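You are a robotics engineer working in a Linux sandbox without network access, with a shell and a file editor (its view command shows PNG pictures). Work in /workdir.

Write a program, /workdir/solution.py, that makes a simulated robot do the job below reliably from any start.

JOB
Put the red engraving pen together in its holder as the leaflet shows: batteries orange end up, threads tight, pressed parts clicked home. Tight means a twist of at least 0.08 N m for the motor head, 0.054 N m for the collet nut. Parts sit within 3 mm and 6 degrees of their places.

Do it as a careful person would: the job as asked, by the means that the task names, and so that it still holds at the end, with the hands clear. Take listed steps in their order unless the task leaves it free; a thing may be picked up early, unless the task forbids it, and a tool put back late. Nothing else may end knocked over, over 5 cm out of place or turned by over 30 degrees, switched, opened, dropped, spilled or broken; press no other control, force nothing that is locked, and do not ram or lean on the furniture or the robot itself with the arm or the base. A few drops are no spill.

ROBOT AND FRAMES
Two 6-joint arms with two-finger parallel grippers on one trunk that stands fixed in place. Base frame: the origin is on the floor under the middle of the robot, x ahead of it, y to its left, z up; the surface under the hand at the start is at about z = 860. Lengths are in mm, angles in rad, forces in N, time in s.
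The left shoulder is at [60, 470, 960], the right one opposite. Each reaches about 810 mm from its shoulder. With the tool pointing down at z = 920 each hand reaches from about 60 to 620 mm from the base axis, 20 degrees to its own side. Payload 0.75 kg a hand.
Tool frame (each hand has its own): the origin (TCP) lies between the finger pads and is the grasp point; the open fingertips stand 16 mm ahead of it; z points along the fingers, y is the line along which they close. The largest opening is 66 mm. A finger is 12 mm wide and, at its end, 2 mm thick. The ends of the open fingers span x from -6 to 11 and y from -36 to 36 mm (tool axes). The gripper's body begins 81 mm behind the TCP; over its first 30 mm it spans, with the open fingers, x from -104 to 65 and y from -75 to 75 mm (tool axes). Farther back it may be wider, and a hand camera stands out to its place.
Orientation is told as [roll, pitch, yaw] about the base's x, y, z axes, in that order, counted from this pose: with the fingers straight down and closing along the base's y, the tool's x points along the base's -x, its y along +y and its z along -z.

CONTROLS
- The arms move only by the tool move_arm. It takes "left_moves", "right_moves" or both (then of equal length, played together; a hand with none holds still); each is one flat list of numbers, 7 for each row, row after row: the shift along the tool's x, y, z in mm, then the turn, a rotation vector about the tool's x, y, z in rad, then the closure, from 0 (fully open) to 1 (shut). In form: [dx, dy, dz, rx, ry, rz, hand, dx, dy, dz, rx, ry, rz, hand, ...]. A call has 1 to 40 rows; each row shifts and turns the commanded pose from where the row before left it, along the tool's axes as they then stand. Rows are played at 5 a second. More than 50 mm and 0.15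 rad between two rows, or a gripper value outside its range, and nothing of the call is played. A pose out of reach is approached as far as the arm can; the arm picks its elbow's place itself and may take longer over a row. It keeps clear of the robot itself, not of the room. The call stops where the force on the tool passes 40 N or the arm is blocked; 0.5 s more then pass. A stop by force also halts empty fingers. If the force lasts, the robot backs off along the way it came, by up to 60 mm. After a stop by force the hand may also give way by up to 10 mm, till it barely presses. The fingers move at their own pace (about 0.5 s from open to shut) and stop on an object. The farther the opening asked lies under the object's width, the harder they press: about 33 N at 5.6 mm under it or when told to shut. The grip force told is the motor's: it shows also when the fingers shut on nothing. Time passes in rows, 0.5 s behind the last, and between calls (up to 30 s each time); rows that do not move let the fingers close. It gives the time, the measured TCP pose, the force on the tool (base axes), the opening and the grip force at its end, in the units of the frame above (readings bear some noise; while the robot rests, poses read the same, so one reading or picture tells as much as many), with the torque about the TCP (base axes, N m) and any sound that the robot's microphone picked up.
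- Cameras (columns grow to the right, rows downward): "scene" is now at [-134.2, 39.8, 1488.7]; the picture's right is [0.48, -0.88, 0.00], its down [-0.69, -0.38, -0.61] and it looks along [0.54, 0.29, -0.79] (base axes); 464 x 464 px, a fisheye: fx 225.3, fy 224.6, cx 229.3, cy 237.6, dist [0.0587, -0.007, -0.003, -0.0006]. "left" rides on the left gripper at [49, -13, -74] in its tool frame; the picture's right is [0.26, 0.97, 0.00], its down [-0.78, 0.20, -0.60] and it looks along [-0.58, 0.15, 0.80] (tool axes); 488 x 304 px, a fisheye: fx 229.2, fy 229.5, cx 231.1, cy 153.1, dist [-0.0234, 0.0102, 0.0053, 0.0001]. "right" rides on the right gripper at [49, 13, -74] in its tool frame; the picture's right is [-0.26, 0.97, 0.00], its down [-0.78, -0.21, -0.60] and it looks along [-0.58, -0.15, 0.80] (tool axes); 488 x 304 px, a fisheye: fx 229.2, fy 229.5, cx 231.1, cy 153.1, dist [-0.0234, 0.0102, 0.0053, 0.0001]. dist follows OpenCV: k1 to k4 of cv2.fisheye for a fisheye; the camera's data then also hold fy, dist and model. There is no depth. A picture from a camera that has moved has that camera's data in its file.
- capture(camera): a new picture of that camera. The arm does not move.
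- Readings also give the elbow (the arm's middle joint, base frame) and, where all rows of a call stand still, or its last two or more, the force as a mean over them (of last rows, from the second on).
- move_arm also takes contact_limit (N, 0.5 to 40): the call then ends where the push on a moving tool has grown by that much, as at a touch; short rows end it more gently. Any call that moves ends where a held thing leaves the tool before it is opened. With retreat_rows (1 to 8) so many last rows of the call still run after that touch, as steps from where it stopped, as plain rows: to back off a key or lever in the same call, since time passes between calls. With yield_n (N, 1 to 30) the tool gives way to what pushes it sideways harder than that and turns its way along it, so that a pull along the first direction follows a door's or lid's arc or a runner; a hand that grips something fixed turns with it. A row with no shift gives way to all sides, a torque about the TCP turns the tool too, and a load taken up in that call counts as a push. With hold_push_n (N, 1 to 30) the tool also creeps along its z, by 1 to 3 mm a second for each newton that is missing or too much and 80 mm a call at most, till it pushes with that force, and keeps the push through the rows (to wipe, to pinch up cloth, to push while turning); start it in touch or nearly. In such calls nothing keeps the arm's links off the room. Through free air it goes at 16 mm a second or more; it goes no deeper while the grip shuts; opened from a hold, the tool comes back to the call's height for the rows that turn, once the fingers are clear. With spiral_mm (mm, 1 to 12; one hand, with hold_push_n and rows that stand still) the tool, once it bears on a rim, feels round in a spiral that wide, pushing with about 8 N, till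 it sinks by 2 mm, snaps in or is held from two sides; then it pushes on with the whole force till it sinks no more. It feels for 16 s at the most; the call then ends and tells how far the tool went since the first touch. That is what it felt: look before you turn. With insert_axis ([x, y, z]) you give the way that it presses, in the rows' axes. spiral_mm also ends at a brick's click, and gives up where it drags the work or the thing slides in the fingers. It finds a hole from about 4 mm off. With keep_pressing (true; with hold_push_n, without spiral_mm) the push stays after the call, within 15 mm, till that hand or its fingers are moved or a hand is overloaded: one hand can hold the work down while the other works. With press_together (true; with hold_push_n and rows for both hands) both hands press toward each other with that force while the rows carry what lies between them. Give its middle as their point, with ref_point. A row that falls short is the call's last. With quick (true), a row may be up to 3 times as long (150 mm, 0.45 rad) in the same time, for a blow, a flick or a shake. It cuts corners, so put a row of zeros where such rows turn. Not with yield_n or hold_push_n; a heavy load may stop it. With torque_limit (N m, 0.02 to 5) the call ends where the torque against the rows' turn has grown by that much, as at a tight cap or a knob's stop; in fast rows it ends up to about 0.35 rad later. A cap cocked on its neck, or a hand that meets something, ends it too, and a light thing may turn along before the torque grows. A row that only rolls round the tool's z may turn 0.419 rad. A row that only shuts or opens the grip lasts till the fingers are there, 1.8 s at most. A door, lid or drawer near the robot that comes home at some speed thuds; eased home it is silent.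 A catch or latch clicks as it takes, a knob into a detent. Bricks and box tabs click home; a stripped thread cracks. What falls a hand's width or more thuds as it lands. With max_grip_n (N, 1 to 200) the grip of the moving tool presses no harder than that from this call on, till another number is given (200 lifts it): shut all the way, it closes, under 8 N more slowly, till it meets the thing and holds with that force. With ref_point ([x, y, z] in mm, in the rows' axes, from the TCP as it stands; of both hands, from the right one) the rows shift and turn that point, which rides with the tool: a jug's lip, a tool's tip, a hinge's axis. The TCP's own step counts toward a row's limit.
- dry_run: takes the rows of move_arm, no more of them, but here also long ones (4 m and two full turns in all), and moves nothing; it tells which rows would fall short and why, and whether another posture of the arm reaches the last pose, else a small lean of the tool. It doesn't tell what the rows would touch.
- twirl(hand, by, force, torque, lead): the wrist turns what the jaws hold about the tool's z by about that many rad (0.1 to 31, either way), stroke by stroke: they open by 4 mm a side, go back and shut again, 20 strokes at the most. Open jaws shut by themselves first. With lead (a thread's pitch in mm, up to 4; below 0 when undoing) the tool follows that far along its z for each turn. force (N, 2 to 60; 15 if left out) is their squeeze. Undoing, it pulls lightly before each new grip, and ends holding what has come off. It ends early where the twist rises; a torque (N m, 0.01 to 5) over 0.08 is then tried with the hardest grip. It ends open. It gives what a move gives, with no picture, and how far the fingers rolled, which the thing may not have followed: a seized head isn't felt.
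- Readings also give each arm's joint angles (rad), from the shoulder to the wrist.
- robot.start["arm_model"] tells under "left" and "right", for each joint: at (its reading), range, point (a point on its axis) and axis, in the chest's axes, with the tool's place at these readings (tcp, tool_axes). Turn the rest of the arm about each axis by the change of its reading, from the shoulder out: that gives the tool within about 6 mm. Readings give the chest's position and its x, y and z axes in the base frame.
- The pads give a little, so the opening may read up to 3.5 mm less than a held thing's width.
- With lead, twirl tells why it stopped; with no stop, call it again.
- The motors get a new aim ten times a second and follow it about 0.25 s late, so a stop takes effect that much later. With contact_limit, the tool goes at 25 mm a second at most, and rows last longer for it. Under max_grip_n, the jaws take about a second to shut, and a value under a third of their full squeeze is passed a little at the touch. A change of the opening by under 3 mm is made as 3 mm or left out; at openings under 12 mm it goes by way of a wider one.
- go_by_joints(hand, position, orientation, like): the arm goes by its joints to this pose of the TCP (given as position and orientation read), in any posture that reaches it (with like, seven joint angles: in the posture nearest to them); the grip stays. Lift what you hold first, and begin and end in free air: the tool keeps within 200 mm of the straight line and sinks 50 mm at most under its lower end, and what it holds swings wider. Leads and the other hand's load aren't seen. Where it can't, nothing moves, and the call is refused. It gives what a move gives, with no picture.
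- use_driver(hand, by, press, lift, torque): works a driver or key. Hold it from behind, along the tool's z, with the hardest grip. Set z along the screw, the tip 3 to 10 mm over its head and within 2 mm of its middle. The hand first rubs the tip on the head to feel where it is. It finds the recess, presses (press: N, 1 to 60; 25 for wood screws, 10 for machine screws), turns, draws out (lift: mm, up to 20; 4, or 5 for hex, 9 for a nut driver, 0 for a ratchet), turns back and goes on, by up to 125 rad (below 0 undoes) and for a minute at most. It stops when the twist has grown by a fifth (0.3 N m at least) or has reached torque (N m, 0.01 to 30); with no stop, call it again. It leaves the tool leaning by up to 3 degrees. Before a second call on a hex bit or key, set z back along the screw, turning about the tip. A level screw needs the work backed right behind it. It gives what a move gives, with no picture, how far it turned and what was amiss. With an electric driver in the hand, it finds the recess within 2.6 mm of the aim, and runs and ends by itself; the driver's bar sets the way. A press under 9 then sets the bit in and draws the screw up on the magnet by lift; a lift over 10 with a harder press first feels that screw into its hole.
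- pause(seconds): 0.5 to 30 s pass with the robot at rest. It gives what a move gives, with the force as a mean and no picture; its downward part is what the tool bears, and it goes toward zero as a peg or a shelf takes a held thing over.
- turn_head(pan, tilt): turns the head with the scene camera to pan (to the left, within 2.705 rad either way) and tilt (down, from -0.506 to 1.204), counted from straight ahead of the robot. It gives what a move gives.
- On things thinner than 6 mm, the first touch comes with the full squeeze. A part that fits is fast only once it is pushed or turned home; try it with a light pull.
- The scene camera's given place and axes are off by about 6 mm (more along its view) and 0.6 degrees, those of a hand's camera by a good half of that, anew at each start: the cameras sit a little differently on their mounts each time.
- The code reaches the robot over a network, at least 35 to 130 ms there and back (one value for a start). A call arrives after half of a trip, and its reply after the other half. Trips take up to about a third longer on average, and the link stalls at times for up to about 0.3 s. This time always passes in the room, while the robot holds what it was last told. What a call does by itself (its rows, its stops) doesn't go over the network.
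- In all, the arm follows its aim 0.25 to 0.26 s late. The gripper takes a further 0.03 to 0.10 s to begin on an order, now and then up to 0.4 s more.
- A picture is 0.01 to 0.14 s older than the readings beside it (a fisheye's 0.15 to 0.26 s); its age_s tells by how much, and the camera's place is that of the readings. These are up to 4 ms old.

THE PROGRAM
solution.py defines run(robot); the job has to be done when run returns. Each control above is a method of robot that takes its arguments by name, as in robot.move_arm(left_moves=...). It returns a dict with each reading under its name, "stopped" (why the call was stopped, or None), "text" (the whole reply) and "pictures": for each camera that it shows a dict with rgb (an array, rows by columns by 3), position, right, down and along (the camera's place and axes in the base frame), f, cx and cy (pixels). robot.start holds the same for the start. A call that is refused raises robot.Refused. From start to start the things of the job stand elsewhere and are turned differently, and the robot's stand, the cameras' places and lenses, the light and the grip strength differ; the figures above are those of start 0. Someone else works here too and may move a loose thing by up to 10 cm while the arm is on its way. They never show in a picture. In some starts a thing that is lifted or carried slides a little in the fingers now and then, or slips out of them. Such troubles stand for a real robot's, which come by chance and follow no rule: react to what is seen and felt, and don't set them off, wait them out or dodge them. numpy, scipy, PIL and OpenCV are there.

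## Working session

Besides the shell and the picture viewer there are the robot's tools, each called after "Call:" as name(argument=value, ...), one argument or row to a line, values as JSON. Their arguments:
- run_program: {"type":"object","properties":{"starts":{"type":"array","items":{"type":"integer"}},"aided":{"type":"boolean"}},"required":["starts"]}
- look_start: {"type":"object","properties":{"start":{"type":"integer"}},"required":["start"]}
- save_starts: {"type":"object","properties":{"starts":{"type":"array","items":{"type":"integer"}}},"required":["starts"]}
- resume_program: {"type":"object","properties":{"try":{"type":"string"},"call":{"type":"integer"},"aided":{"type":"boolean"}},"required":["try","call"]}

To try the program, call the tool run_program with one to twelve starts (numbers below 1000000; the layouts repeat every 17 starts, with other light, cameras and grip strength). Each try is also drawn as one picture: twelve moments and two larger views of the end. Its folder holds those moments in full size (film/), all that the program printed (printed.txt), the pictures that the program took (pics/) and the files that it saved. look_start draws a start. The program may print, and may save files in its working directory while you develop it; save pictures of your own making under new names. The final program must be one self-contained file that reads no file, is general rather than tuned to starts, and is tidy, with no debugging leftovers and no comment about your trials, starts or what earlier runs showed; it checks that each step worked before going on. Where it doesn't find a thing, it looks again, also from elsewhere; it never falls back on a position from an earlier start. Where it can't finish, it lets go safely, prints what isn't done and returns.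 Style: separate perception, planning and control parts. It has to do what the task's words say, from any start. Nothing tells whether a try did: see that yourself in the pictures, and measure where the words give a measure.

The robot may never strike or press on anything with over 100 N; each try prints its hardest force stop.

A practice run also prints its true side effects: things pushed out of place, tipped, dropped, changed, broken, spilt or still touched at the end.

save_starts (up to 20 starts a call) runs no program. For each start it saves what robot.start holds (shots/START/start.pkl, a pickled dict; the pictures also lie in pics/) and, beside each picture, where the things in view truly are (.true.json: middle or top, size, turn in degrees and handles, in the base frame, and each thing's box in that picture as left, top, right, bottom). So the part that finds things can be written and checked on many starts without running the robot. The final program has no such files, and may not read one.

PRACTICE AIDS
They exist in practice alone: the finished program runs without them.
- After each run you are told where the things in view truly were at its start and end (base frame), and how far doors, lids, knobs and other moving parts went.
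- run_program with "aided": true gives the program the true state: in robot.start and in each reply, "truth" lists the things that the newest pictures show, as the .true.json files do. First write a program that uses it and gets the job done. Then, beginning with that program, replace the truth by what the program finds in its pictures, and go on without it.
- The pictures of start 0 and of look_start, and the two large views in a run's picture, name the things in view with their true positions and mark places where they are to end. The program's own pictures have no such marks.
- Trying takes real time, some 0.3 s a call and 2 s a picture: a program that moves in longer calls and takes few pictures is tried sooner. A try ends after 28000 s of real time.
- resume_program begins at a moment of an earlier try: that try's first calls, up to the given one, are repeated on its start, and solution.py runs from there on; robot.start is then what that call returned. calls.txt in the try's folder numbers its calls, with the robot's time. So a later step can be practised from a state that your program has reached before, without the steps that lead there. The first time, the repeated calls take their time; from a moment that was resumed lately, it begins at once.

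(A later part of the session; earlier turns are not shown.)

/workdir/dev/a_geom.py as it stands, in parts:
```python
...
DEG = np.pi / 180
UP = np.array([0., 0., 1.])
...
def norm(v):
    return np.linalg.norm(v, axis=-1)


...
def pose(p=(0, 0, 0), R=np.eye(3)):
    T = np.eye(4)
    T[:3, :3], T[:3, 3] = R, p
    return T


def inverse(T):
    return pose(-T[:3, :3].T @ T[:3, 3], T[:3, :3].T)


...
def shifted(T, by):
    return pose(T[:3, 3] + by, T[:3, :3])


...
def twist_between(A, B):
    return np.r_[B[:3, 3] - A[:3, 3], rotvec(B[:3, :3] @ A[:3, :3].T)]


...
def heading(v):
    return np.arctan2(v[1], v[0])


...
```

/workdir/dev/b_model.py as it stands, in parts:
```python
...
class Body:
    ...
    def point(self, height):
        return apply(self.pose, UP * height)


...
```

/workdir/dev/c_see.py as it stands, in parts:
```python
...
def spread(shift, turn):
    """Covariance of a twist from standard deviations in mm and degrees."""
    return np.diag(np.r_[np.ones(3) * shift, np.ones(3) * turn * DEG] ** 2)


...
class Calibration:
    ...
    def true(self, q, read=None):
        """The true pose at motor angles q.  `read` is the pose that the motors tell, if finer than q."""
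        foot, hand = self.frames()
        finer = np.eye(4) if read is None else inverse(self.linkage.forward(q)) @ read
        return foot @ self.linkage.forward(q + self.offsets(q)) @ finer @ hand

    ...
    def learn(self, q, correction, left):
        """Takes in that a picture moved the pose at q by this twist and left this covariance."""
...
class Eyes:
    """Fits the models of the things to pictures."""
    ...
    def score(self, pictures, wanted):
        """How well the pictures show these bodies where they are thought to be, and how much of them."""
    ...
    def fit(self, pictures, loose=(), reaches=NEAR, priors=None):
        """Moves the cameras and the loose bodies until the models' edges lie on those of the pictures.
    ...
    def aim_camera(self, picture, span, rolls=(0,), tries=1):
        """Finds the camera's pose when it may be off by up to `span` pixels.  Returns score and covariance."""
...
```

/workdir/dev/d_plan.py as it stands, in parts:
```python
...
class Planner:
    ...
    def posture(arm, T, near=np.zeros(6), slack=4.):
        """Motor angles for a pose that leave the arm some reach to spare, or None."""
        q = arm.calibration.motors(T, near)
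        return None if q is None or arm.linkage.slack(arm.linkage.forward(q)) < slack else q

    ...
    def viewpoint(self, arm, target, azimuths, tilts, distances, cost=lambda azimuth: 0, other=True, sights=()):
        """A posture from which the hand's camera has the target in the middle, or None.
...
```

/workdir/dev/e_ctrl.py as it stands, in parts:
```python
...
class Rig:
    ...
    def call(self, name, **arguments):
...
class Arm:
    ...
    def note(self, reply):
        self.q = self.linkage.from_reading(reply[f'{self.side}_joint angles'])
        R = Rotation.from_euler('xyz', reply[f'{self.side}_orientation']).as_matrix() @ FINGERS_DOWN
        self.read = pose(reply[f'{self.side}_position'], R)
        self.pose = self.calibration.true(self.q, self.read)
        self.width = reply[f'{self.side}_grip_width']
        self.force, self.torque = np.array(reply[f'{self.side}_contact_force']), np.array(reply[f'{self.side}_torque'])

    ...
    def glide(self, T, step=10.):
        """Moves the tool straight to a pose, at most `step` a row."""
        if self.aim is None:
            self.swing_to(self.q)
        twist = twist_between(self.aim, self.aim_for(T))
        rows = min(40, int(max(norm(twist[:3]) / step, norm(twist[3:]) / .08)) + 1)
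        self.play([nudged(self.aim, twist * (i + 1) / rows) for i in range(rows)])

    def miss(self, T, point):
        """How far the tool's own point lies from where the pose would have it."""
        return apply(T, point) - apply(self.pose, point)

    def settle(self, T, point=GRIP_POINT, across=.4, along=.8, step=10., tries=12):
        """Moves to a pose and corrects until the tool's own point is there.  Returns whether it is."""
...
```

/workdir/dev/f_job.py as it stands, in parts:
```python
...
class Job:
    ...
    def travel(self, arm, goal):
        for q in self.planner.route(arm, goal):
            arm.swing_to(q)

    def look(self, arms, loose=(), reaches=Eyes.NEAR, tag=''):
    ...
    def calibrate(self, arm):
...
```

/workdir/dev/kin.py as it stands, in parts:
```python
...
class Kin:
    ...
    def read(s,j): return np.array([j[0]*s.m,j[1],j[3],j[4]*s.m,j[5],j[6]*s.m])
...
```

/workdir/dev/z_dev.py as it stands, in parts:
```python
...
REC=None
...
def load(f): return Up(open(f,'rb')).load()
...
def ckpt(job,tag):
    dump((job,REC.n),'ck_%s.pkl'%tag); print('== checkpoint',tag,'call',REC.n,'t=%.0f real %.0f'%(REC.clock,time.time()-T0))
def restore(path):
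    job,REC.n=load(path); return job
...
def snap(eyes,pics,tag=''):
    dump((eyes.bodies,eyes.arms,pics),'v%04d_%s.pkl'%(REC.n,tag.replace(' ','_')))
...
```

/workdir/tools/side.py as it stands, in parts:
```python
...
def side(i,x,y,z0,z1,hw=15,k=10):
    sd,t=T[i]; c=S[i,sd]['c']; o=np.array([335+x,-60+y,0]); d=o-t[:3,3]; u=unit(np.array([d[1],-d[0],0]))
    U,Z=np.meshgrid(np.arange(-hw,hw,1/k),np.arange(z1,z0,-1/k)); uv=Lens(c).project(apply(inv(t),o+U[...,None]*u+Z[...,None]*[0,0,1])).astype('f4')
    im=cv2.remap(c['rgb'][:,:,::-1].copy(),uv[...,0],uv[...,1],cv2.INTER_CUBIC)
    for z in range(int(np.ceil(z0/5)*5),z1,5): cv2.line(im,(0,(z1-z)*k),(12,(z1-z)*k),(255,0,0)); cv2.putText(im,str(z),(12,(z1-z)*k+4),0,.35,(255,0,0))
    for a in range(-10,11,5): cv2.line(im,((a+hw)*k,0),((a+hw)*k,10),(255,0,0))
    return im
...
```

```bash
cd /workdir && cat dev/c_see.py
```

```text
# ======================================================================================================
# Perception
# ======================================================================================================

def camera_pose(data):
    axes = np.array([data['right'], data['down'], data['along']]).T
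    return pose(data['position'], Rotation.from_matrix(axes).as_matrix())


def spread(shift, turn):
    """Covariance of a twist from standard deviations in mm and degrees."""
    return np.diag(np.r_[np.ones(3) * shift, np.ones(3) * turn * DEG] ** 2)


class Picture:
    """A fisheye picture.  The camera sits at `mount` on `base`, which is known within `doubt`."""
    RIM = 246

    def __init__(self, data, base, mount, doubt, arm=None):
        self.focal, self.centre = np.array([data['f'], data['fy']]), np.array([data['cx'], data['cy']])
        self.dist = np.array(data['dist'])
        self.rgb = np.asarray(data['rgb'])
        self.image = cv2.GaussianBlur(self.rgb.astype('f4'), (0, 0), .7)
        self.base, self.mount, self.doubt, self.arm = base, mount, doubt, arm
        self.width = arm.width if arm else None
        self.tensors = {}

    @property
    def camera(self):
        return self.base @ self.mount

    @property
    def eye(self):
        return self.camera[:3, 3]

    def stretch(self, angle):
        return 1 + np.polyval(np.r_[self.dist[::-1], 0], angle * angle)

    def project(self, points):
        p = apply(inverse(self.camera), points)
        off_axis = norm(p[..., :2]) + 1e-9
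        angle = np.arctan2(off_axis, p[..., 2]).clip(0, 1.6)
        return self.centre + self.focal * p[..., :2] * (angle * self.stretch(angle) / off_axis)[..., None]

    def ray(self, pixels):
        p = (pixels - self.centre) / self.focal
        angle = radius = norm(p)
        for _ in range(8):
            angle = radius / self.stretch(angle)
        return np.concatenate([unit(p) * np.sin(angle)[..., None], np.cos(angle)[..., None]], -1) @ self.camera[:3, :3].T

    def inside(self, pixels):
        return ((pixels > 3).all(-1) & (pixels < np.array(self.rgb.shape[1::-1]) - 4).all(-1)
                & (norm(pixels - self.centre) < self.RIM))

    def trace(self, points, tangents):
        """Pixels of points on edges, the edges' normals there, and which of them are of use."""
        pixels = self.project(points)
        along = self.project(points + .1 * tangents) - pixels
        usable = self.inside(pixels) & (norm(along) * norm(points - self.eye) > .025 * self.focal[0])
        return pixels, unit(along)[..., ::-1] * [1, -1], usable

    def sample(self, pixels, image=None):
        image = self.image if image is None else image
        flat = pixels.reshape(-1, 2).astype('f4')
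        grid = np.pad(flat, ((0, 1000 - len(flat) % 1000), (0, 0))).reshape(-1, 1000, 2)
        values = cv2.remap(image, grid, None, cv2.INTER_LINEAR, borderMode=cv2.BORDER_REPLICATE)
        return values.reshape(-1, *image.shape[2:])[:len(flat)].reshape(*pixels.shape[:-1], *image.shape[2:])

    def tensor(self, blur):
        """The direction of the edge at each pixel, near full strength for all but faint edges."""
        if blur not in self.tensors:
            gx, gy = cv2.Sobel(self.image, cv2.CV_32F, 1, 0) / 8, cv2.Sobel(self.image, cv2.CV_32F, 0, 1) / 8
            tensor = np.dstack([(gx * gx).sum(2), (gx * gy).sum(2), (gy * gy).sum(2)])
            tensor /= (np.sqrt(tensor[..., 0] + tensor[..., 2]) + 4)[..., None] ** 2
            self.tensors[blur] = cv2.GaussianBlur(tensor, (0, 0), blur)
        return self.tensors[blur]

    def agreement(self, pixels, normals, blur):
        """Near 1 where the picture has an edge with that normal, near 0 or below elsewhere."""
        a, b = normals[..., 0], normals[..., 1]
        weights = np.stack([a * a - b * b / 2, 3 * a * b, b * b - a * a / 2], -1)
        return (self.sample(pixels, self.tensor(blur)) * weights).sum(-1)

    def find_edges(self, pixels, normals, reach):
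        """How far along each normal the likeliest edge lies, and its contrast."""
        steps = np.arange(-reach - 1.5, reach + 1.6, .5)
        lines = pixels[:, None] + steps[:, None] * normals[:, None]
        sideways = (normals[:, ::-1] * [1, -1])[:, None]
        profile = sum(self.sample(lines + k * sideways) for k in (-1, 0, 1)) / 3
        slope = norm(profile[:, 2:] - profile[:, :-2])
        before, here, after = slope[:, :-2], slope[:, 1:-1], slope[:, 2:]
        merit = ((here >= before) & (here > after)) * np.sqrt(here) * np.exp(-(steps[2:-2] / reach) ** 2)
        best = np.arange(len(pixels)), merit.argmax(1)
        fine = .25 * (before - after)[best] / (before - 2 * here + after)[best].clip(None, -1e-6)
        found = merit[best] > 0
        return np.where(found, steps[2:-2][best[1]] + fine, 0), here[best] * found

    def sensitivity(self, points, pixels, normals):
        """How many pixels each point moves along its normal for a mm along each axis."""
        return np.stack([((self.project(points + 1e-3 * e) - pixels) * normals).sum(1) for e in np.eye(3)], 1) * 1e3


class Calibration:
    """A Kalman filter for how a hand's true pose differs from what its motors tell.

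    The state holds the joints' offsets, the sag of three joints, a twist of the arm's foot about the
    middle of the work, and a small twist of the hand that takes up what is left and wanders as it moves.
    """
    PRIOR = np.r_[[.04] * 6, [.012] * 3, 10, 10, 3, .004, .004, .03, 1.5, 1.5, 1.5, .005, .005, .005]
    WANDER = spread(.3, .1)
    PIVOT = np.array([400., 0., TABLE_Z])

    def __init__(self, linkage):
        self.linkage, self.state, self.last_seen = linkage, np.zeros(len(self.PRIOR)), None
        self.cov = np.diag(self.PRIOR ** 2)

    def loads(self, q):
        T, points, axes = self.linkage.chain(q)
        return np.diag(-np.cross(axes, T[:3, 3] - 100 * T[:3, 2] - points)[:, 2] / 300)[:, [1, 2, 4]]

    def offsets(self, q):
        return self.state[:6] + self.loads(q) @ self.state[6:9]

    def frames(self):
        return nudged(np.eye(4), self.state[9:15], self.PIVOT), nudged(np.eye(4), self.state[15:])

    def true(self, q, read=None):
        """The true pose at motor angles q.  `read` is the pose that the motors tell, if finer than q."""
        foot, hand = self.frames()
        finer = np.eye(4) if read is None else inverse(self.linkage.forward(q)) @ read
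        return foot @ self.linkage.forward(q + self.offsets(q)) @ finer @ hand

    def motors(self, T, near=np.zeros(6)):
        """The motor angles that truly give the pose, or None."""
        foot, hand = self.frames()
        q = self.linkage.solve(inverse(foot) @ T @ inverse(hand), near)
        return None if q is None else q - self.offsets(q)

    def jacobian(self, q):
        T, joints = self.true(q), self.linkage.jacobian(q + self.offsets(q))
        return np.hstack([joints, joints @ self.loads(q), lever(T[:3, 3] - self.PIVOT), both(T[:3, :3])])

    def doubt(self, q):
        """The covariance of the true pose, for a picture taken now."""
        moved = 1. if self.last_seen is None else min(1., .05 + 8 * np.abs(q - self.last_seen).max())
        self.cov[15:, 15:] += self.WANDER * moved
        self.last_seen = q
        J = self.jacobian(q)
        return J @ self.cov @ J.T

    def learn(self, q, correction, left):
        """Takes in that a picture moved the pose at q by this twist and left this covariance."""
        J = self.jacobian(q)
        before = J @ self.cov @ J.T
        gain = self.cov @ J.T @ np.linalg.inv(before)
        self.state = self.state + gain @ correction
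        self.cov = self.cov - gain @ (before - left) @ gain.T


class Outline:
    """The edge points of all things that one picture should show."""

    def __init__(self, picture, bodies, arms, wanted=None):
        eye, rows = picture.eye, []
        solids = [(shape, body.pose, -.3) for body in bodies for shape in body.shapes]
        for arm in arms:
            own = arm is picture.arm
            hand = arm.gripper.solids(picture.base, picture.width, False) if own else arm.gripper.solids(arm.pose, arm.width)
            solids += [(shape, T, .6 if own else 1.5) for shape, T in hand]
        for body in wanted or bodies:
            T = body.pose
            rows += [(apply(T, points), tangents @ T[:3, :3].T, np.full(len(points), trust), np.full(len(points), body))
                     for shape in body.shapes for points, tangents, trust in shape.edges(apply(inverse(T), eye))]
        points, tangents, trust, owner = (np.concatenate(column) for column in zip(*rows))
        pixels, normals, seen = picture.trace(points, tangents)
        for shape, T, grow in solids:
            back = inverse(T)
            seen[seen] = ~shape.hides(apply(back, points[seen]), apply(back, eye), grow)
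        crowding = (norm(picture.project(points + 2.5 * tangents) - pixels) / 3).clip(0, 1)
        self.points, self.tangents, self.trust, self.owner, self.pixels, self.normals = (
            column[seen] for column in (points, tangents, trust * crowding, owner, pixels, normals))


def robust_weights(offsets, contrast, reach):
    return (contrast > 2) * (contrast / 10).clip(0, 1) / (1 + (offsets / (.3 * reach)) ** 2) / .6 ** 2


class Eyes:
    """Fits the models of the things to pictures."""
    NEAR, FAR = (3, 2, 1.5, 1.5), (7, 5, 4, 3, 2, 1.5, 1.5)

    def __init__(self, bodies, arms):
        self.bodies, self.arms = bodies, arms

    def outline(self, picture, wanted=None):
        return Outline(picture, self.bodies, self.arms, wanted)

    def score(self, pictures, wanted):
        """How well the pictures show these bodies where they are thought to be, and how much of them."""
        total = weight = 0
        for picture in pictures:
            seen = self.outline(picture, wanted)
            offsets, contrast = picture.find_edges(seen.pixels, seen.normals, 2)
            match = picture.agreement(seen.pixels, seen.normals, .5) * np.exp(-offsets ** 2) * (contrast > 2)
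            total, weight = total + match @ seen.trust, weight + seen.trust.sum()
        return total / (weight + 1e-6), weight

    def fit(self, pictures, loose=(), reaches=NEAR, priors=None):
        """Moves the cameras and the loose bodies until the models' edges lie on those of the pictures.

        `loose` pairs each body with the covariance of its pose in its own frame; `priors` are the poses
        about which the covariances hold.  Returns the covariance of each camera and body after the fit.
        """
        movers = list(pictures) + [body for body, _ in loose]
        priors = priors or {}
        homes = [priors.get(m, m.base if isinstance(m, Picture) else m.place) for m in movers]
        size = 6 * len(movers)
        for reach in reaches:
            H, b = np.zeros((size, size)), np.zeros(size)
            frames = [m.base if isinstance(m, Picture) else m.pose for m in movers]
            for picture in pictures:
                seen = self.outline(picture)
                offsets, contrast = picture.find_edges(seen.pixels, seen.normals, reach)
                pull = picture.sensitivity(seen.points, seen.pixels, seen.normals)
                J = np.hstack([np.hstack([pull, np.cross(seen.points - T[:3, 3], pull)])
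                               * (self.carried(seen.owner, m) - (m is picture))[:, None] for m, T in zip(movers, frames)])
                weighted = J.T * seen.trust * robust_weights(offsets, contrast, reach)
                H, b = H + weighted @ J, b + weighted @ offsets
            for k, (mover, T, home) in enumerate(zip(movers, frames, homes)):
                if k < len(pictures):
                    cov = mover.doubt
                else:
                    home = T @ inverse(mover.place) @ home
                    cov = both(home[:3, :3]) @ loose[k - len(pictures)][1] @ both(home[:3, :3]).T
                block, information = slice(6 * k, 6 * k + 6), np.linalg.inv(cov)
                H[block, block] += information
                b[block] += information @ twist_between(T, home)
            steps = np.linalg.solve(H, b).reshape(-1, 6)
            for body, T, step in list(zip(movers, frames, steps))[len(pictures):]:
                body.place = body.place @ inverse(T) @ nudged(T, step)
            for picture, step in zip(pictures, steps):
                self.move_camera(picture, nudged(picture.base, step))
        cov = np.linalg.inv(H)
        return {mover: cov[6 * k:6 * k + 6, 6 * k:6 * k + 6] for k, mover in enumerate(movers)}

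    def carried(self, owners, mover):
        """1 for each edge point that moves with this body, or with the hand of this picture."""
        carrier = mover.arm if isinstance(mover, Picture) else mover
        riders = {body for body in self.bodies if carrier is not None and body.rides_on(carrier)}
        return np.array([owner in riders for owner in owners], float)

    @staticmethod
    def move_camera(picture, base):
        picture.base = base
        if picture.arm and picture.arm.latest is picture:
            picture.arm.pose = base

    def aim_camera(self, picture, span, rolls=(0,), tries=1):
        """Finds the camera's pose when it may be off by up to `span` pixels.  Returns score and covariance."""
        prior, options = picture.base, []
        seen = self.outline(picture, [body for body in self.bodies if not body.rides_on(picture.arm)])
        if len(seen.points) < 30:
            return 0., picture.doubt
        keep = slice(None, None, len(seen.points) // 200 + 1)
        middle = np.average(seen.pixels, 0, seen.trust)
        shifts = np.array(list(itertools.product(np.arange(-span, span + 1, 2.), repeat=2)))
        for roll in rolls:
            R = rot_z(roll * DEG)[:2, :2]
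            pixels = middle + (seen.pixels[keep] - middle) @ R.T + shifts[:, None]
            scores = picture.agreement(pixels, seen.normals[keep] @ R.T, 2.) @ seen.trust[keep]
            sight = picture.ray(middle)
            turn = swing(picture.ray(middle + shifts[scores.argmax()]), sight) - sight * roll * DEG
            options.append((scores.max(), nudged(prior, np.r_[0, 0, 0, turn], picture.eye)))
        results = []
        for _, start in sorted(options, key=lambda option: -option[0])[:tries]:
            self.move_camera(picture, start)
            cov = self.fit([picture], reaches=self.FAR, priors={picture: prior})[picture]
            results.append((self.score([picture], None)[0], picture.base, cov))
        score, base, cov = max(results, key=lambda result: result[0])
        self.move_camera(picture, base)
        return score, cov

    def search(self, pictures, body, twists, about, blur=1.2):
        """Moves the body by the one of these twists (own axes, about own point) that suits the pictures best."""
        moves = np.array([body.pose @ nudged(np.eye(4), twist, about) @ inverse(body.pose) for twist in twists])
        scores = np.zeros(len(moves))
        for picture in pictures:
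            seen = self.outline(picture, [other for other in self.bodies if other.rides_on(body)])
            turns = moves[:, :3, :3].transpose(0, 2, 1)
            pixels, normals, usable = picture.trace(seen.points @ turns + moves[:, None, :3, 3], seen.tangents @ turns)
            scores += (picture.agreement(pixels, normals, blur) * usable) @ seen.trust
        body.place = body.place @ nudged(np.eye(4), twists[scores.argmax()], about)


def locate_camera_on_hand(pictures, given):
    """The camera's true pose in the tool frame, from the outlines of the open fingers.

    The pictures' bases are set to the tool frame for this.  Returns the pose and the share of edges found.
    """
    rows = [(apply(jaw, start + np.subtract(end, start) * ((np.arange(n) + 1) / (n + 1))[:, None]),
             np.tile(jaw[:3, :3] @ unit(np.subtract(end, start)), (n, 1)), np.full(n, least))
            for jaw in Gripper.jaws(pictures[0].width) for start, end, n, least in Gripper.OUTLINE]
    points, tangents, least = (np.concatenate(column) for column in zip(*rows))
    bases = [picture.base for picture in pictures]
    shifts = np.array(list(itertools.product(np.arange(-11, 11.1), np.arange(-7, 7.1), np.arange(-13, 13.1))))
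    scores = 0
    for picture in pictures:
        picture.base, picture.mount = np.eye(4), given
        pixels, normals, usable = picture.trace(points - shifts[:, None], tangents)
        scores = scores + (picture.agreement(pixels, normals, 1.5) * usable).sum(1)
    mount, information = shifted(given, shifts[scores.argmax()]), np.linalg.inv(spread(5, .25))
    for reach in Eyes.FAR[2:]:
        H, b, found = information.copy(), information @ twist_between(mount, given), []
        for picture in pictures:
            picture.mount = mount
            pixels, normals, usable = picture.trace(points, tangents)
            offsets, contrast = picture.find_edges(pixels, normals, reach)
            pull = picture.sensitivity(points, pixels, normals)
            J = -np.hstack([pull, np.cross(points - mount[:3, 3], pull)])
            weighted = J.T * usable * (contrast > least) / (1 + (offsets / (.25 * reach)) ** 2) / .5 ** 2 / len(pictures)
            H, b = H + weighted @ J, b + weighted @ offsets
            found.append(((contrast > least) & (np.abs(offsets) < .7))[usable & (least > 2)].mean())
        mount = nudged(mount, np.linalg.solve(H, b))
    for picture, base in zip(pictures, bases):
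        picture.base, picture.mount = base, mount
    return mount, np.mean(found)
```

```bash
cd /workdir && cat dev/d_plan.py dev/e_ctrl.py dev/f_job.py dev/z_dev.py dev/x1.py
```

```text
# ======================================================================================================
# Planning
# ======================================================================================================

GRIP_POINT = np.array([3., 0., 13.])


def hand_at(point, R):
    """The tool pose with these axes that has the point between its fingertips."""
    return pose(point - R @ GRIP_POINT, R)


class Planner:
    """Finds postures and paths that are in reach and keep clear of the things and of the other arm."""
    LINK_RADIUS = 42.
    TRAVEL_MARGIN = 16.

    def __init__(self, bodies, obstacles, arms):
        self.bodies, self.obstacles, self.arms = bodies, obstacles, arms

    def other(self, arm):
        return next(other for other in self.arms if other is not arm)

    @staticmethod
    def link_points(arm, q):
        shoulder, _, elbow, wrist = arm.linkage.chain(q)[1][:4]
        return np.vstack([np.linspace(shoulder, elbow, 8)[3:], np.linspace(elbow, wrist, 11)[1:]])

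    def clearance(self, arm, q, width, touching=(), other=True):
        """The least gap around the arm at q, less an allowance for the parts that are not placed as finely.

        The fingers and what they hold may touch the bodies in `touching`.  `other` is True for the other
        arm as it stands, a list of its postures with its width, or False.
        """
        T = arm.calibration.true(q)
        fine = [apply(T, arm.gripper.fingers_skin(width))]
        fine += [apply(T @ body.place, body.skin) for body in self.bodies if body.carrier is arm and body not in touching]
        fine, frame, links = np.vstack(fine), apply(T, arm.gripper.frame_skin), self.link_points(arm, q)
        points = np.vstack([fine, frame, links])
        allowance = np.r_[np.zeros(len(fine)), np.full(len(frame), 4), np.full(len(links), self.LINK_RADIUS)]
        gap = (points[:, 2] - allowance).min() - TABLE_Z
        for body in self.bodies + self.obstacles:
            if body.carrier not in self.arms:
                first = len(fine) * (body in touching)
                local = apply(inverse(body.pose), points[first:])
                extra = 5 * (body in self.obstacles)
                gap = min([gap] + [(shape.distance(local) - allowance[first:]).min() - extra for shape in body.shapes])
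        partner = self.other(arm)
        for q_other, width_other in [(partner.q, partner.width)] if other is True else other or ():
            T_other = partner.calibration.true(q_other)
            gap = min(gap, (norm(points[:, None] - self.link_points(partner, q_other)).min(1) - allowance).min()
                      - self.LINK_RADIUS - 5)
            if norm(T_other[:3, 3] - T[:3, 3]) < 500:
                solids = partner.gripper.solids(T_other, width_other)
                solids += [(shape, T_other @ body.place) for body in self.bodies if body.carrier is partner for shape in body.shapes]
                gap = min([gap] + [(shape.distance(apply(inverse(F), points)) - allowance).min() - 12 for shape, F in solids])
        return gap

    @staticmethod
    def posture(arm, T, near=np.zeros(6), slack=4.):
        """Motor angles for a pose that leave the arm some reach to spare, or None."""
        q = arm.calibration.motors(T, near)
        return None if q is None or arm.linkage.slack(arm.linkage.forward(q)) < slack else q

    @staticmethod
    def strain(arm, q):
        """How awkward a posture is for fine moves: stretched out, or with the wrist straight or twisted."""
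        slack = arm.linkage.slack(arm.linkage.forward(q))
        return 12 / slack + 4 * max(0, .45 - abs(q[4])) + .25 * q[3] ** 2 + max(0, abs(q[5]) - 2.6) * 3

    def leg_is_clear(self, arm, start, end, margin):
        reach = np.abs(end - start) @ [600, 550, 450, 180, 230, 110] + 1e-6
        done = 0.
        while done < 1:
            gap = self.clearance(arm, start + (end - start) * done, arm.width)
            if gap < margin:
                return False
            done += max(gap - margin, 10) / reach
        return True

    def detours(self, arm, q):
        """Postures above this one and drawn back from it."""
        T = arm.calibration.true(q)
        back = unit((arm.linkage.shoulder - T[:3, 3]) * [1, 1, 0])
        shifts = [UP * rise + away for rise in (0, 40, 90, 160, 240) for away in (0, 70 * back, 160 * back, np.array([-110, 0, 0]))]
        found = [self.posture(arm, shifted(T, shift), q) for shift in shifts[1:]]
        return [via for via in found if via is not None and self.clearance(arm, via, arm.width) > self.TRAVEL_MARGIN]

    def route(self, arm, goal):
        """Postures to go through on the way to the goal, the goal last."""
        start, checked = arm.q, {}
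        leaving, arriving = (min(self.TRAVEL_MARGIN, self.clearance(arm, q, arm.width) - 2) for q in (start, goal))
        if self.leg_is_clear(arm, start, goal, max(min(leaving, arriving), 8)):
            return [goal]

        def clear(a, b):
            if (id(a), id(b)) not in checked:
                margin = min(leaving if a is start else self.TRAVEL_MARGIN, arriving if b is goal else self.TRAVEL_MARGIN)
                checked[id(a), id(b)] = self.leg_is_clear(arm, a, b, margin)
            return checked[id(a), id(b)]

        first, last = self.detours(arm, start), self.detours(arm, goal)
        paths = [[start, via, goal] for via in first + last] + [[start, a, b, goal] for a in first for b in last]
        paths.sort(key=lambda path: norm(np.diff(path, axis=0) * [1, 1, .8, .3, .4, .2]).sum() + .1 * len(path))
        for path in paths:
            if clear(*path[:2]) and clear(*path[-2:]) and clear(*path[1:3]):
                return path[1:]
        raise Trouble(f'the {arm.side} arm has no clear way')

    @staticmethod
    def cheapest(options, gap_of, wanted, least):
        """Of (cost, choice) pairs the best, where each mm by which the gap falls short of `wanted` costs too."""
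        best, lowest = None, np.inf
        for cost, choice in sorted(options, key=lambda option: option[0]):
            if cost >= lowest:
                break
            gap = gap_of(choice)
            cost += 2 * max(0, 1 - (gap - least) / (wanted - least)) ** 2
            if gap >= least and cost < lowest:
                best, lowest = choice, cost
        return lowest, best

    def viewpoint(self, arm, target, azimuths, tilts, distances, cost=lambda azimuth: 0, other=True, sights=()):
        """A posture from which the hand's camera has the target in the middle, or None.

        Tilts and distances are listed with the best first.  The other hand must not hide the `sights`.
        """
        options = []
        for azimuth, (i, tilt), (j, distance) in itertools.product(azimuths, enumerate(tilts), enumerate(distances)):
            R = leaning(azimuth, tilt * DEG)
            T = pose(target - R @ (arm.mount[:3, 3] + arm.mount[:3, 2] * distance), R)
            q = self.posture(arm, T)
            if q is not None:
                options.append((cost(azimuth) + .15 * i + .25 * j + .3 * self.strain(arm, q), q))
        partner = self.other(arm)

        def gap_of(q):
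            eye = apply(arm.calibration.true(q), arm.mount[:3, 3])
            q_other, width = (partner.q, partner.width) if other is True else other[0] if other else (None, None)
            for shape, T in partner.gripper.solids(partner.calibration.true(q_other), width) if len(sights) else ():
                if shape.hides(apply(inverse(T), sights), apply(inverse(T), eye), 1.).any():
                    return -1
            return self.clearance(arm, q, 66, other=other)

        return self.cheapest(options, gap_of, 25, 12)[1]

    def parking(self, arm):
        """A posture that leaves the work to the other arm."""
        options = []
        for waist, radius, height in itertools.product((15, 30, 45, 60, 75), (230, 300), (1080, 1140, 1200)):
            R = leaning(arm.linkage.mirror * waist * DEG, 15 * DEG)
            point = arm.linkage.shoulder * [1, 1, 0] + rot_z(arm.linkage.mirror * waist * DEG) @ [radius, 0, height]
            q = self.posture(arm, pose(point, R))
            if q is not None:
                options.append((abs(waist - 45) / 60 + (height - 1080) / 200 + (radius - 230) / 300, q))
        return self.cheapest(options, lambda q: self.clearance(arm, q, 66, other=False), 45, 15)[1]


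# ======================================================================================================
# Control
# ======================================================================================================

class Rig:
    """The robot: makes the calls and keeps both arms' readings up to date."""

    def __init__(self, robot):
        self.robot, self.text, self.stopped = robot, '', None
        self.arms = [Arm(self, side, robot.start) for side in ('left', 'right')]

    def call(self, name, **arguments):
        try:
            reply = getattr(self.robot, name)(**arguments)
        except self.robot.Refused as refusal:
            raise Trouble(f'{name} was refused: {refusal}') from None
        if 'left_position' in reply:
            self.text, self.stopped = reply['text'], reply['stopped']
            for arm in self.arms:
                arm.note(reply)
        return reply


class Arm:
    """One arm.  `pose` is the true pose of its tool, `aim` the pose that its motors were last told.

    The joints are soft and stick, so the aim has to lead the wanted pose; `lead` is that twist.
    """
    STIFFNESS = np.array([43., 265., 227., 10.4, 37., 10.4]) * 1e3
    SAG = np.array([.010, .0065, .012])
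    FULL_WIDTH = 66.

    def __init__(self, rig, side, start):
        model = start['arm_model'][side]
        self.rig, self.side, self.latest = rig, side, None
        self.linkage = Linkage(side, np.add(model['point'][1], np.round(start['chest position'])))
        self.calibration = Calibration(self.linkage)
        given = camera_pose(start['pictures'][side])
        self.mount = self.given_mount = inverse(self.linkage.forward(self.linkage.from_reading(model['at']))) @ given
        self.gripper = Gripper(self.mount)
        self.note(start)
        self.aim, self.lead, self.closure = None, np.zeros(6), 0.

    def note(self, reply):
        self.q = self.linkage.from_reading(reply[f'{self.side}_joint angles'])
        R = Rotation.from_euler('xyz', reply[f'{self.side}_orientation']).as_matrix() @ FINGERS_DOWN
        self.read = pose(reply[f'{self.side}_position'], R)
        self.pose = self.calibration.true(self.q, self.read)
        self.width = reply[f'{self.side}_grip_width']
        self.force, self.torque = np.array(reply[f'{self.side}_contact_force']), np.array(reply[f'{self.side}_torque'])

    def picture(self, data=None):
        data = data or self.rig.call('capture', camera=self.side)['pictures'][self.side]
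        self.read = camera_pose(data) @ inverse(self.given_mount)
        self.pose = self.calibration.true(self.q, self.read)
        self.latest = Picture(data, self.pose, self.mount, self.calibration.doubt(self.q), self)
        return self.latest

    def learn(self, cov):
        """Takes the fitted pose of the latest picture into the calibration."""
        correction = twist_between(self.calibration.true(self.q, self.read), self.latest.base)
        self.calibration.learn(self.q, correction, cov)
        self.pose = self.calibration.true(self.q, self.read)

    def swing_to(self, q):
        """Goes by the joints to these motor angles, leading them by what the arm's weight takes away."""
        told = q - self.calibration.loads(q) @ self.SAG
        self.aim = self.linkage.forward(told)
        self.lead = twist_between(self.linkage.forward(q), self.aim)
        self.rig.call('go_by_joints', hand=self.side, position=self.aim[:3, 3].tolist(),
                      orientation=Rotation.from_matrix(self.aim[:3, :3] @ FINGERS_DOWN).as_euler('xyz').tolist(),
                      like=self.linkage.to_reading(told).tolist())

    def aim_for(self, T):
        q = self.calibration.motors(T, self.q)
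        aim = None if q is None else nudged(self.linkage.forward(q), self.lead)
        if aim is None or self.linkage.slack(aim) < .5:
            raise Trouble(f'a pose is out of the {self.side} arm\'s reach')
        return aim

    def play(self, aims, still=0, **options):
        """Sends the motors through these aims, one a row."""
        rows = []
        for aim in aims:
            step = inverse(self.aim) @ aim
            rows += [*step[:3, 3], *rotvec(step[:3, :3]), self.closure]
            self.aim = aim
        rows += [0, 0, 0, 0, 0, 0, self.closure] * still
        self.rig.call('move_arm', **{f'{self.side}_moves': [float(x) for x in rows]}, **options)
        if self.rig.stopped:
            self.aim = None
            raise Trouble(f'the {self.side} arm was stopped: {self.rig.stopped}')

    def glide(self, T, step=10.):
        """Moves the tool straight to a pose, at most `step` a row."""
        if self.aim is None:
            self.swing_to(self.q)
        twist = twist_between(self.aim, self.aim_for(T))
        rows = min(40, int(max(norm(twist[:3]) / step, norm(twist[3:]) / .08)) + 1)
        self.play([nudged(self.aim, twist * (i + 1) / rows) for i in range(rows)])

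    def miss(self, T, point):
        """How far the tool's own point lies from where the pose would have it."""
        return apply(T, point) - apply(self.pose, point)

    def settle(self, T, point=GRIP_POINT, across=.4, along=.8, step=10., tries=12):
        """Moves to a pose and corrects until the tool's own point is there.  Returns whether it is."""
        self.glide(T, step)
        for i in range(tries):
            miss, turn = self.miss(T, point), twist_between(self.pose, T)[3:]
            askew = norm(turn) > 1.2 * DEG and i < tries // 2
            if norm(miss[:2]) < across and abs(miss[2]) < along and not askew:
                return True
            turn = turn * .8 * askew
            self.lead = self.lead + np.r_[miss - np.cross(turn, T[:3, :3] @ point), turn]
            self.glide(T)
        return False

    def set_width(self, width, force=None):
        """Opens or shuts the fingers, and waits until they are there."""
        if self.aim is None:
            self.swing_to(self.q)
        self.closure = float(np.clip(1 - width / self.FULL_WIDTH, 0, 1))
        self.play([], 1, **({} if force is None else {'max_grip_n': force}))


# ======================================================================================================
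# The job
# ======================================================================================================

class Job:
    def __init__(self, robot):
        self.rig = Rig(robot)
        self.arms = self.rig.arms
        self.board = Body('board', BOARD)
        self.holder = Body('holder', HOLDER, pose(HOLDER_AT), self.board)
        self.parts = {name: Part(name) for name in Part.KINDS}
        self.bodies, self.obstacles = [self.board, self.holder], []
        for part in self.parts.values():
            if part.home:
                part.place, part.carrier = pose(part.home), self.board
                self.bodies.append(part)
        self.eyes, self.planner = Eyes(self.bodies, self.arms), Planner(self.bodies, self.obstacles, self.arms)

    def travel(self, arm, goal):
        for q in self.planner.route(arm, goal):
            arm.swing_to(q)

    def look(self, arms, loose=(), reaches=Eyes.NEAR, tag=''):
        pictures = [arm.picture() for arm in arms]
        before = [p.base for p in pictures], [b.pose for b, _ in loose]
        cov = self.eyes.fit(pictures, loose, reaches)
        for arm, picture in zip(arms, pictures):
            arm.learn(cov[picture])
        print(' look', REC.n, tag, *['%s %s %.2f' % (p.arm.side[0], twist_between(b, p.base) * [1, 1, 1, 57, 57, 57], self.eyes.score([p], None)[0]) for b, p in zip(before[0], pictures)])
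        for T, (b, _) in zip(before[1], loose):
            print('     ', b.name, b.pose[:3, 3], 'axis', b.pose[:2, 2] / DEG, 'moved', twist_between(T, b.pose) * [1, 1, 1, 57, 57, 57], 'sd', np.sqrt(np.diag(cov[b])) * [1, 1, 1, 57, 57, 57], *['%.2f/%.0f' % self.eyes.score([p], [b]) for p in pictures])
        snap(self.eyes, pictures, tag)
        return pictures

    def calibrate(self, arm):
        target = self.holder.point(20)
        toward = heading(target - arm.linkage.shoulder)
        for i, (turn, tilts, distances) in enumerate([(0, (15, 25), (260, 300)), (-35, (30, 40), (220, 260)), (35, (25, 35), (220, 260))]):
            q = self.planner.viewpoint(arm, target, toward + (turn + np.array([0, -10, 10, -20, 20])) * DEG, tilts, distances, lambda a: abs(a - toward - turn * DEG))
            self.travel(arm, q)
            picture = arm.picture()
            if i == 0:
                arm.mount, found = locate_camera_on_hand([picture], arm.given_mount)
                print('mount', twist_between(arm.given_mount, arm.mount), found)
            b = picture.base
            score, cov = self.eyes.aim_camera(picture, 40 if i == 0 else 16, (-6, -3, 0, 3, 6) if i == 0 else (-2, 0, 2), 2)
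            arm.learn(cov)
            print('cal', REC.n, arm.side, score, twist_between(b, picture.base) * [1, 1, 1, 57, 57, 57])
            snap(self.eyes, [picture], 'cal')


# ---- development harness (not part of the final program) ----
import pickle, time, traceback, io, os, sys
np.set_printoptions(precision=2,suppress=True,linewidth=200)
class Rec:
    def __init__(s,r): s.r=r; s.start=r.start; s.Refused=r.Refused; s.n=0; s.log=[]; s.clock=r.start.get('clock',0); s.truth=r.start.get('truth')
    def __getattr__(s,name):
        f=getattr(s.r,name)
        def g(**kw):
            s.n+=1
            try: d=f(**kw)
            except s.Refused as e: print('REFUSED',s.n,name,e); raise
            s.clock=d.get('clock',s.clock); s.truth=d.get('truth',s.truth); s.log.append((s.n,name,kw,{k:v for k,v in d.items() if k!='pictures'}))
            snd=[l for l in d.get('text','').split('\n') if l and not l.startswith(('left','right','clock','chest','head pan','picture','truth'))]
            if snd and name!='capture': print('  [%d %s]'%(s.n,name),' | '.join(snd)[:300])
            return d
        return g
REC=None
class Pk(pickle.Pickler):
    def persistent_id(s,o):
        if o is REC: return 'robot'
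        if isinstance(o,type) and globals().get(o.__name__) is o and o.__module__==Rec.__module__: return o.__name__
        if isinstance(o,dict) and o and all(isinstance(k,float) for k in o): return 'empty'
        if isinstance(o,np.ndarray) and o.dtype==np.float32 and o.ndim==3: return 'none'
class Up(pickle.Unpickler):
    def persistent_load(s,k): return REC if k=='robot' else {} if k=='empty' else None if k=='none' else globals()[k]
def dump(o,f): 
    with open(f,'wb') as h: Pk(h).dump(o)
def load(f): return Up(open(f,'rb')).load()
def revive(p): p.image=cv2.GaussianBlur(p.rgb.astype('f4'),(0,0),.7); return p
def ckpt(job,tag):
    dump((job,REC.n),'ck_%s.pkl'%tag); print('== checkpoint',tag,'call',REC.n,'t=%.0f real %.0f'%(REC.clock,time.time()-T0))
def restore(path):
    job,REC.n=load(path); return job
def overlay(eyes,p,sc=2,wanted=None):
    im=cv2.resize(np.ascontiguousarray(p.rgb[:,:,::-1]),None,fx=sc,fy=sc,interpolation=cv2.INTER_CUBIC); o=eyes.outline(p,wanted); off,c=p.find_edges(o.pixels,o.normals,2)
    for u,r,k in zip(o.pixels,off,c): cv2.circle(im,tuple(np.round(((u+.5)*sc-.5)*8).astype(int).tolist()),6,(0,255,0) if abs(r)<.6 and k>2 else (255,0,255),-1,cv2.LINE_AA,3)
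    return np.ascontiguousarray(im[::-1,::-1]) if p.arm else im
def snap(eyes,pics,tag=''):
    dump((eyes.bodies,eyes.arms,pics),'v%04d_%s.pkl'%(REC.n,tag.replace(' ','_')))
def run(robot):
    global REC,T0
    REC=Rec(robot); T0=time.time()
    try: main(REC)
    except Exception: traceback.print_exc(file=sys.stdout)
    finally:
        pickle.dump(REC.log,open('log.pkl','wb')); print('calls',REC.n,'real %.0f'%(time.time()-T0)); print(' '*3000)
def main(robot):
    J=Job(robot); L,R=J.arms; P=J.planner
    J.board.place=pose((335,-60,860)); J.obstacles.append(Body('leaflet',LEAFLET,pose((322,-509,860))))
    for a in (L,R): a.swing_to(P.posture(a,shifted(a.pose,UP*50)))
    J.travel(R,P.parking(R)); J.calibrate(L); J.travel(L,P.parking(L)); J.calibrate(R); J.travel(R,P.parking(R))
    ckpt(J,'cal')
    b=J.parts['barrel']
    T=hand_at(b.point(70),leaning(-90*DEG,25*DEG))
    J.travel(L,P.posture(L,shifted(T,UP*50))); L.set_width(42)
    J.look([L],[(b,spread((.5,.5,.1),(.7,.7,2)))],tag='pre')
    T=hand_at(b.point(70),leaning(-90*DEG,25*DEG))
    n=REC.n; print(L.settle(shifted(T,UP*8),across=.6,along=2),REC.n-n,L.miss(T,GRIP_POINT)); n=REC.n
    print(L.settle(T,step=4),REC.n-n,L.miss(T,GRIP_POINT),twist_between(L.pose,T)[3:]/DEG,L.lead)
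    J.look([L],[(b,spread((.5,.5,.1),(.7,.7,2)))],tag='at')
    L.set_width(0,20); print('w',L.width,L.miss(T,GRIP_POINT),robot.log[-1][3]['left_grip_force'])
    J.look([L],[(b,spread((.5,.5,.1),(.7,.7,2)))],tag='shut')
    b.put(b.pose,L); ckpt(J,'shut')
    for h in (4,8,12,16,20,30,60):
        L.glide(shifted(T,UP*h),4); print(h,L.miss(shifted(T,UP*h),GRIP_POINT),L.force,L.width)
    J.look([L],[(b,spread((1,.5,1),(2,2,1)))],tag='held')
    ckpt(J,'held')
```

```bash
cd /workdir && ls runs runs/008_start13 && cat runs/008_start13/printed.txt | cut -c1-220 | head -60 && cat tools/v.py tools/lib2.py && tail -5 runs/008_start13/calls.txt
```

```text
runs:
002_start0
003_start0
004_start13
005_start13
006_start13
007_start13
008_start13

runs/008_start13:
calls.txt
ck_cal.pkl
ck_held.pkl
ck_shut.pkl
film
film.png
log.pkl
pics
printed.txt
solution.py
v0005_cal.pkl
v0007_cal.pkl
v0009_cal.pkl
v0012_cal.pkl
v0014_cal.pkl
v0017_cal.pkl
v0022_pre.pkl
v0036_at.pkl
v0038_shut.pkl
v0046_held.pkl
mount [ 2.05  4.83 -6.29 -0.   -0.    0.  ] 0.984375
cal 5 left 0.619995563913953 [-2.27 -3.71  2.76 -2.54  1.    1.24]
cal 7 left 0.5876325825916844 [-1.61  0.03 -0.74  0.37 -0.38 -0.43]
cal 9 left 0.6401422601893457 [-2.23  1.47 -3.06  0.29  0.41 -0.56]
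mount [-0.07  0.84 -1.47 -0.   -0.   -0.  ] 1.0
cal 12 right 0.6288212429516877 [ 0.71 -1.27  0.17 -1.15 -0.53  2.12]
cal 14 right 0.6277164924415458 [ 2.78 -0.75 -1.9  -0.76  0.38 -0.15]
cal 17 right 0.6297385447483554 [ 0.01  1.56 -0.82 -0.1   0.09  0.24]
== checkpoint cal call 19 t=24 real 26
 look 22 pre l [-0.67 -0.14  0.25  0.01  0.06 -0.08] 0.34
      barrel [383.43  34.04 868.99] axis [-0.16  0.12] moved [ 0.28  0.24 -0.01 -0.12 -0.16 -0.88] sd [0.3  0.44 0.1  0.35 0.21 0.9 ] 0.48/72
True 8 [-0.5   0.2  -8.53]
True 5 [ 0.07 -0.35 -0.23] [0.17 0.39 0.03] [ 1.69 -2.98  8.64 -0.02 -0.02  0.  ]
 look 36 at l [ 0.16 -0.91  0.69  0.12  0.23  0.16] 0.38
      barrel [383.08  33.69 868.99] axis [ 0.21 -0.48] moved [-0.35 -0.36 -0.    0.6   0.36  1.26] sd [0.23 0.39 0.1  0.34 0.17 0.73] 0.46/87
w 21.0 [-0.32  1.02 -0.78] 18.8
 look 38 shut l [ 0.04 -0.13  0.26 -0.06  0.12 -0.02] 0.40
      barrel [383.16  33.6  868.98] axis [ 0.22 -0.29] moved [ 0.07 -0.09 -0.01 -0.18  0.01  0.2 ] sd [0.22 0.39 0.1  0.32 0.16 0.74] 0.42/87
== checkpoint shut call 38 t=40 real 40
4 [-0.32  1.15  2.96] [ 3.6 -3.7  1. ] 21.0
8 [-0.09  1.03  6.97] [ 0.7  0.1 -0.1] 21.0
12 [0.57 0.73 9.69] [-2.5  1.4 -2.4] 21.0
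16 [ 0.71  0.64 11.81] [-0.1 -0.6 -3.8] 21.0
20 [ 0.44  0.75 12.94] [ 0.  -1.1 -4.6] 21.0
30 [ 0.32  0.88 14.73] [-0.2 -0.9 -4.6] 21.0
60 [-0.39  2.1  17.38] [ 1.7 -1.5 -5.1] 21.0
 look 46 held l [-0.06 -0.08  0.28 -0.13 -0.05 -0.13] 0.49
      barrel [382.22  33.79 910.66] axis [ 0.96 -1.61] moved [ 0.12 -0.23 -0.39  0.26 -0.14  0.1 ] sd [0.16 0.22 0.24 0.27 0.12 0.63] 0.48/98
== checkpoint held call 46 t=47 real 50
calls 46 real 50
                                                                                                                                                                                                                            
# v.py run call... [z=zoom] [raw] : overlays (z: crop about the middle)
exec(open('/workdir/tools/lib2.py').read())
z=[float(a[2:]) for a in sys.argv if a.startswith('z=')]; raw='raw' in sys.argv; ims=[]
for c in [a for a in sys.argv[2:] if a.isdigit()]:
    e,ps,name=view(sys.argv[1],c)
    for p in ps:
        sc=z[0] if z else 1.3
        im=overlay(e,p,sc) if not raw else np.ascontiguousarray(cv2.resize(p.rgb[::-1,::-1,::-1],None,fx=sc,fy=sc,interpolation=cv2.INTER_CUBIC))
        if z and sc>2: cx,cy=int((487-p.centre[0])*sc),int((303-p.centre[1]+22)*sc); im=im[max(0,cy-300):cy+300,cx-240:cx+240].copy()
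        cv2.putText(im,name+' '+(p.arm.side[0] if p.arm else ''),(3,14),0,.5,(255,255,0),1); ims.append(im)
grid(ims,min(len(ims),1950//ims[0].shape[1]))
import sys,pickle,json,glob,time,os
for f in ('a_geom','b_model','c_see','d_plan','e_ctrl','f_job','z_dev'):
    if os.path.exists(f'/workdir/dev/{f}.py'): exec(compile(open(f'/workdir/dev/{f}.py').read(),f,'exec'))
def grid(ims,cols,out='/workdir/tmp/a.png'):
    h=max(i.shape[0] for i in ims); w=max(i.shape[1] for i in ims); ims=[cv2.copyMakeBorder(i,0,h-i.shape[0],0,w-i.shape[1],0) for i in ims]
    while len(ims)%cols: ims.append(np.zeros_like(ims[0]))
    cv2.imwrite(out,np.vstack([np.hstack(ims[i:i+cols]) for i in range(0,len(ims),cols)]))
def rundir(n): return glob.glob('/workdir/runs/%03d_*'%int(n))[0]
def view(run,call):
    f=glob.glob(rundir(run)+'/v%04d_*.pkl'%int(call))[-1]; b,a,p=load(f); return Eyes(b,a),[revive(x) for x in p],f.split('/')[-1][:-4]
42 42.8 s move_arm
43 43.5 s move_arm
44 44.7 s move_arm
45 46.9 s move_arm
46 46.9 s capture
```

```bash
cd /workdir && python - <<'E'
import re
s=open('dev/f_job.py').read()
old=s[s.index("    def look("):s.index("    def calibrate(")]
new='''    def look(self, arms, loose=(), reaches=Eyes.NEAR, tag='', span=8):
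        self.rig.call('pause', seconds=.5)
        pictures = [arm.picture() for arm in arms]
        before = [p.base for p in pictures], [b.pose for b, _ in loose]
        priors = {p: p.base for p in pictures}
        for p in pictures:
            self.eyes.aim_camera(p, span, (-1, 0, 1), 1)
        cov = self.eyes.fit(pictures, loose, reaches, priors)
        for arm, picture in zip(arms, pictures):
            arm.learn(cov[picture])
        print(' look', REC.n, tag, *['%s %s %.2f' % (p.arm.side[0], twist_between(b, p.base) * [1, 1, 1, 57, 57, 57], self.eyes.score([p], None)[0]) for b, p in zip(before[0], pictures)])
        for T, (b, _) in zip(before[1], loose):
            print('     ', b.name, b.pose[:3, 3], 'axis', b.pose[:2, 2] / DEG, 'yaw %.1f' % (heading(b.pose[:, 0]) / DEG), 'moved', twist_between(T, b.pose) * [1, 1, 1, 57, 57, 57], 'sd', np.sqrt(np.diag(cov[b])) * [1, 1, 1, 57, 57, 57], *['%.2f/%.0f' % self.eyes.score([p], [b]) for p in pictures])
        snap(self.eyes, pictures, tag)
        return pictures

'''
open('dev/f_job.py','w').write(s.replace(old,new))
s=open('dev/c_see.py').read().replace("WANDER = spread(.3, .1)","WANDER = spread(.9, .25)")
open('dev/c_see.py','w').write(s)
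E
cat > dev/x2.py <<'E'
def truth(*names):
    for t in REC.truth or []:
        if any(n in t['name'] for n in names): print('   TRUE',{k:v for k,v in t.items() if k!='box'})
def main(robot):
    J=restore('/workdir/runs/008_start13/ck_held.pkl'); L,R=J.arms; P=J.planner
    for a in J.arms: a.note(robot.start)
    b=J.parts['barrel']
    def over(h): return J.holder.pose@pose(UP*(41.9+h))@inverse(b.place)
    L.glide(shifted(L.pose,UP*30))
    J.travel(L,P.posture(L,over(25)))
    tgt=J.holder.point(50)
    q=P.viewpoint(R,tgt,np.array([0,15,30,45])*DEG,(45,35,55),(170,200),lambda a:abs(a-15*DEG),sights=np.array([tgt]))
    J.travel(R,q)
    loose=lambda:[(b,spread((.5,.3,.5),(1,1,.7)))]
    J.look([L,R],loose(),tag='hover'); truth('barrel','holder')
    for i in range(3):
        n=REC.n; foot=b.place[:3,3]
        print(L.settle(over(6),foot,across=.3,along=1.5,step=4),REC.n-n,L.miss(over(6),foot),twist_between(L.pose,over(6))[3:]/DEG)
        J.look([L,R],loose(),tag='hover'); truth('barrel')
        if norm(L.miss(over(6),b.place[:3,3])[:2])<.4: break
    ckpt(J,'hover')
    for h in (3,0,-3,-6,-10,-15,-20,-25,-28,-31,-34,-37,-40):
        L.glide(over(h),2); print(h,L.miss(over(h),b.place[:3,3]),L.force,L.width)
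    J.look([L,R],loose(),tag='in'); truth('barrel')
    ckpt(J,'in')
E
./mk x2; python -c "
import json;d=json.load(open('/workdir/shots/13/pics/000_scene.true.json'));print(str(d)[:1500])"
```

```text
{'time_s': 0.0, 'things': [{'name': 'battery barrel', 'centre': [383.0, 34.0, 917.0], 'size': [22.0, 22.0, 96.0], 'yaw': -90.0, 'tilt': 0, 'foot_top_z': [869.0, 965.0], 'box': [117, 213, 133, 233]}, {'name': 'battery', 'centre': [383.0, 89.0, 891.0], 'size': [10.0, 10.0, 44.0], 'yaw': -90.0, 'tilt': 0, 'foot_top_z': [869.0, 913.0]}, {'name': 'battery', 'centre': [328.0, 89.0, 891.0], 'size': [10.0, 10.0, 44.0], 'yaw': -90.0, 'tilt': 0, 'foot_top_z': [869.0, 913.0]}, {'name': 'rubber grip sleeve', 'centre': [456.0, -201.0, 872.0], 'size': [26.0, 26.0, 28.0], 'yaw': 97.0, 'tilt': 90, 'foot_top_z': [857.0, 888.0], 'box': [176, 186, 186, 195]}, {'name': 'motor head', 'centre': [380.0, -152.0, 902.0], 'size': [23.0, 23.0, 66.0], 'yaw': -90.0, 'tilt': 0, 'foot_top_z': [869.0, 935.0], 'box': [172, 196, 181, 212]}, {'name': 'nose ring', 'centre': [275.0, -5.0, 873.0], 'size': [26.0, 24.0, 9.0], 'yaw': -90.0, 'tilt': 0, 'foot_top_z': [869.0, 878.0], 'box': [147, 246, 155, 253]}, {'name': 'yellow-banded burr', 'centre': [295.0, -152.0, 893.0], 'size': [2.0, 2.0, 38.0], 'yaw': -90.0, 'tilt': 1, 'foot_top_z': [874.0, 912.0]}, {'name': 'collet nut', 'centre': [271.0, 52.0, 877.0], 'size': [14.0, 14.0, 16.0], 'yaw': -90.0, 'tilt': 0, 'foot_top_z': [869.0, 884.0]}, {'name': 'clear guard cap', 'centre': [321.0, -233.0, 878.0], 'size': [20.0, 20.0, 46.0], 'yaw': -53.0, 'tilt': 89, 'foot_top_z': [868.0, 889.0], 'box': [197, 204, 212, 213]}, {'name': 'pen parts board', 'centre': [335.0, -60.0, 
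```

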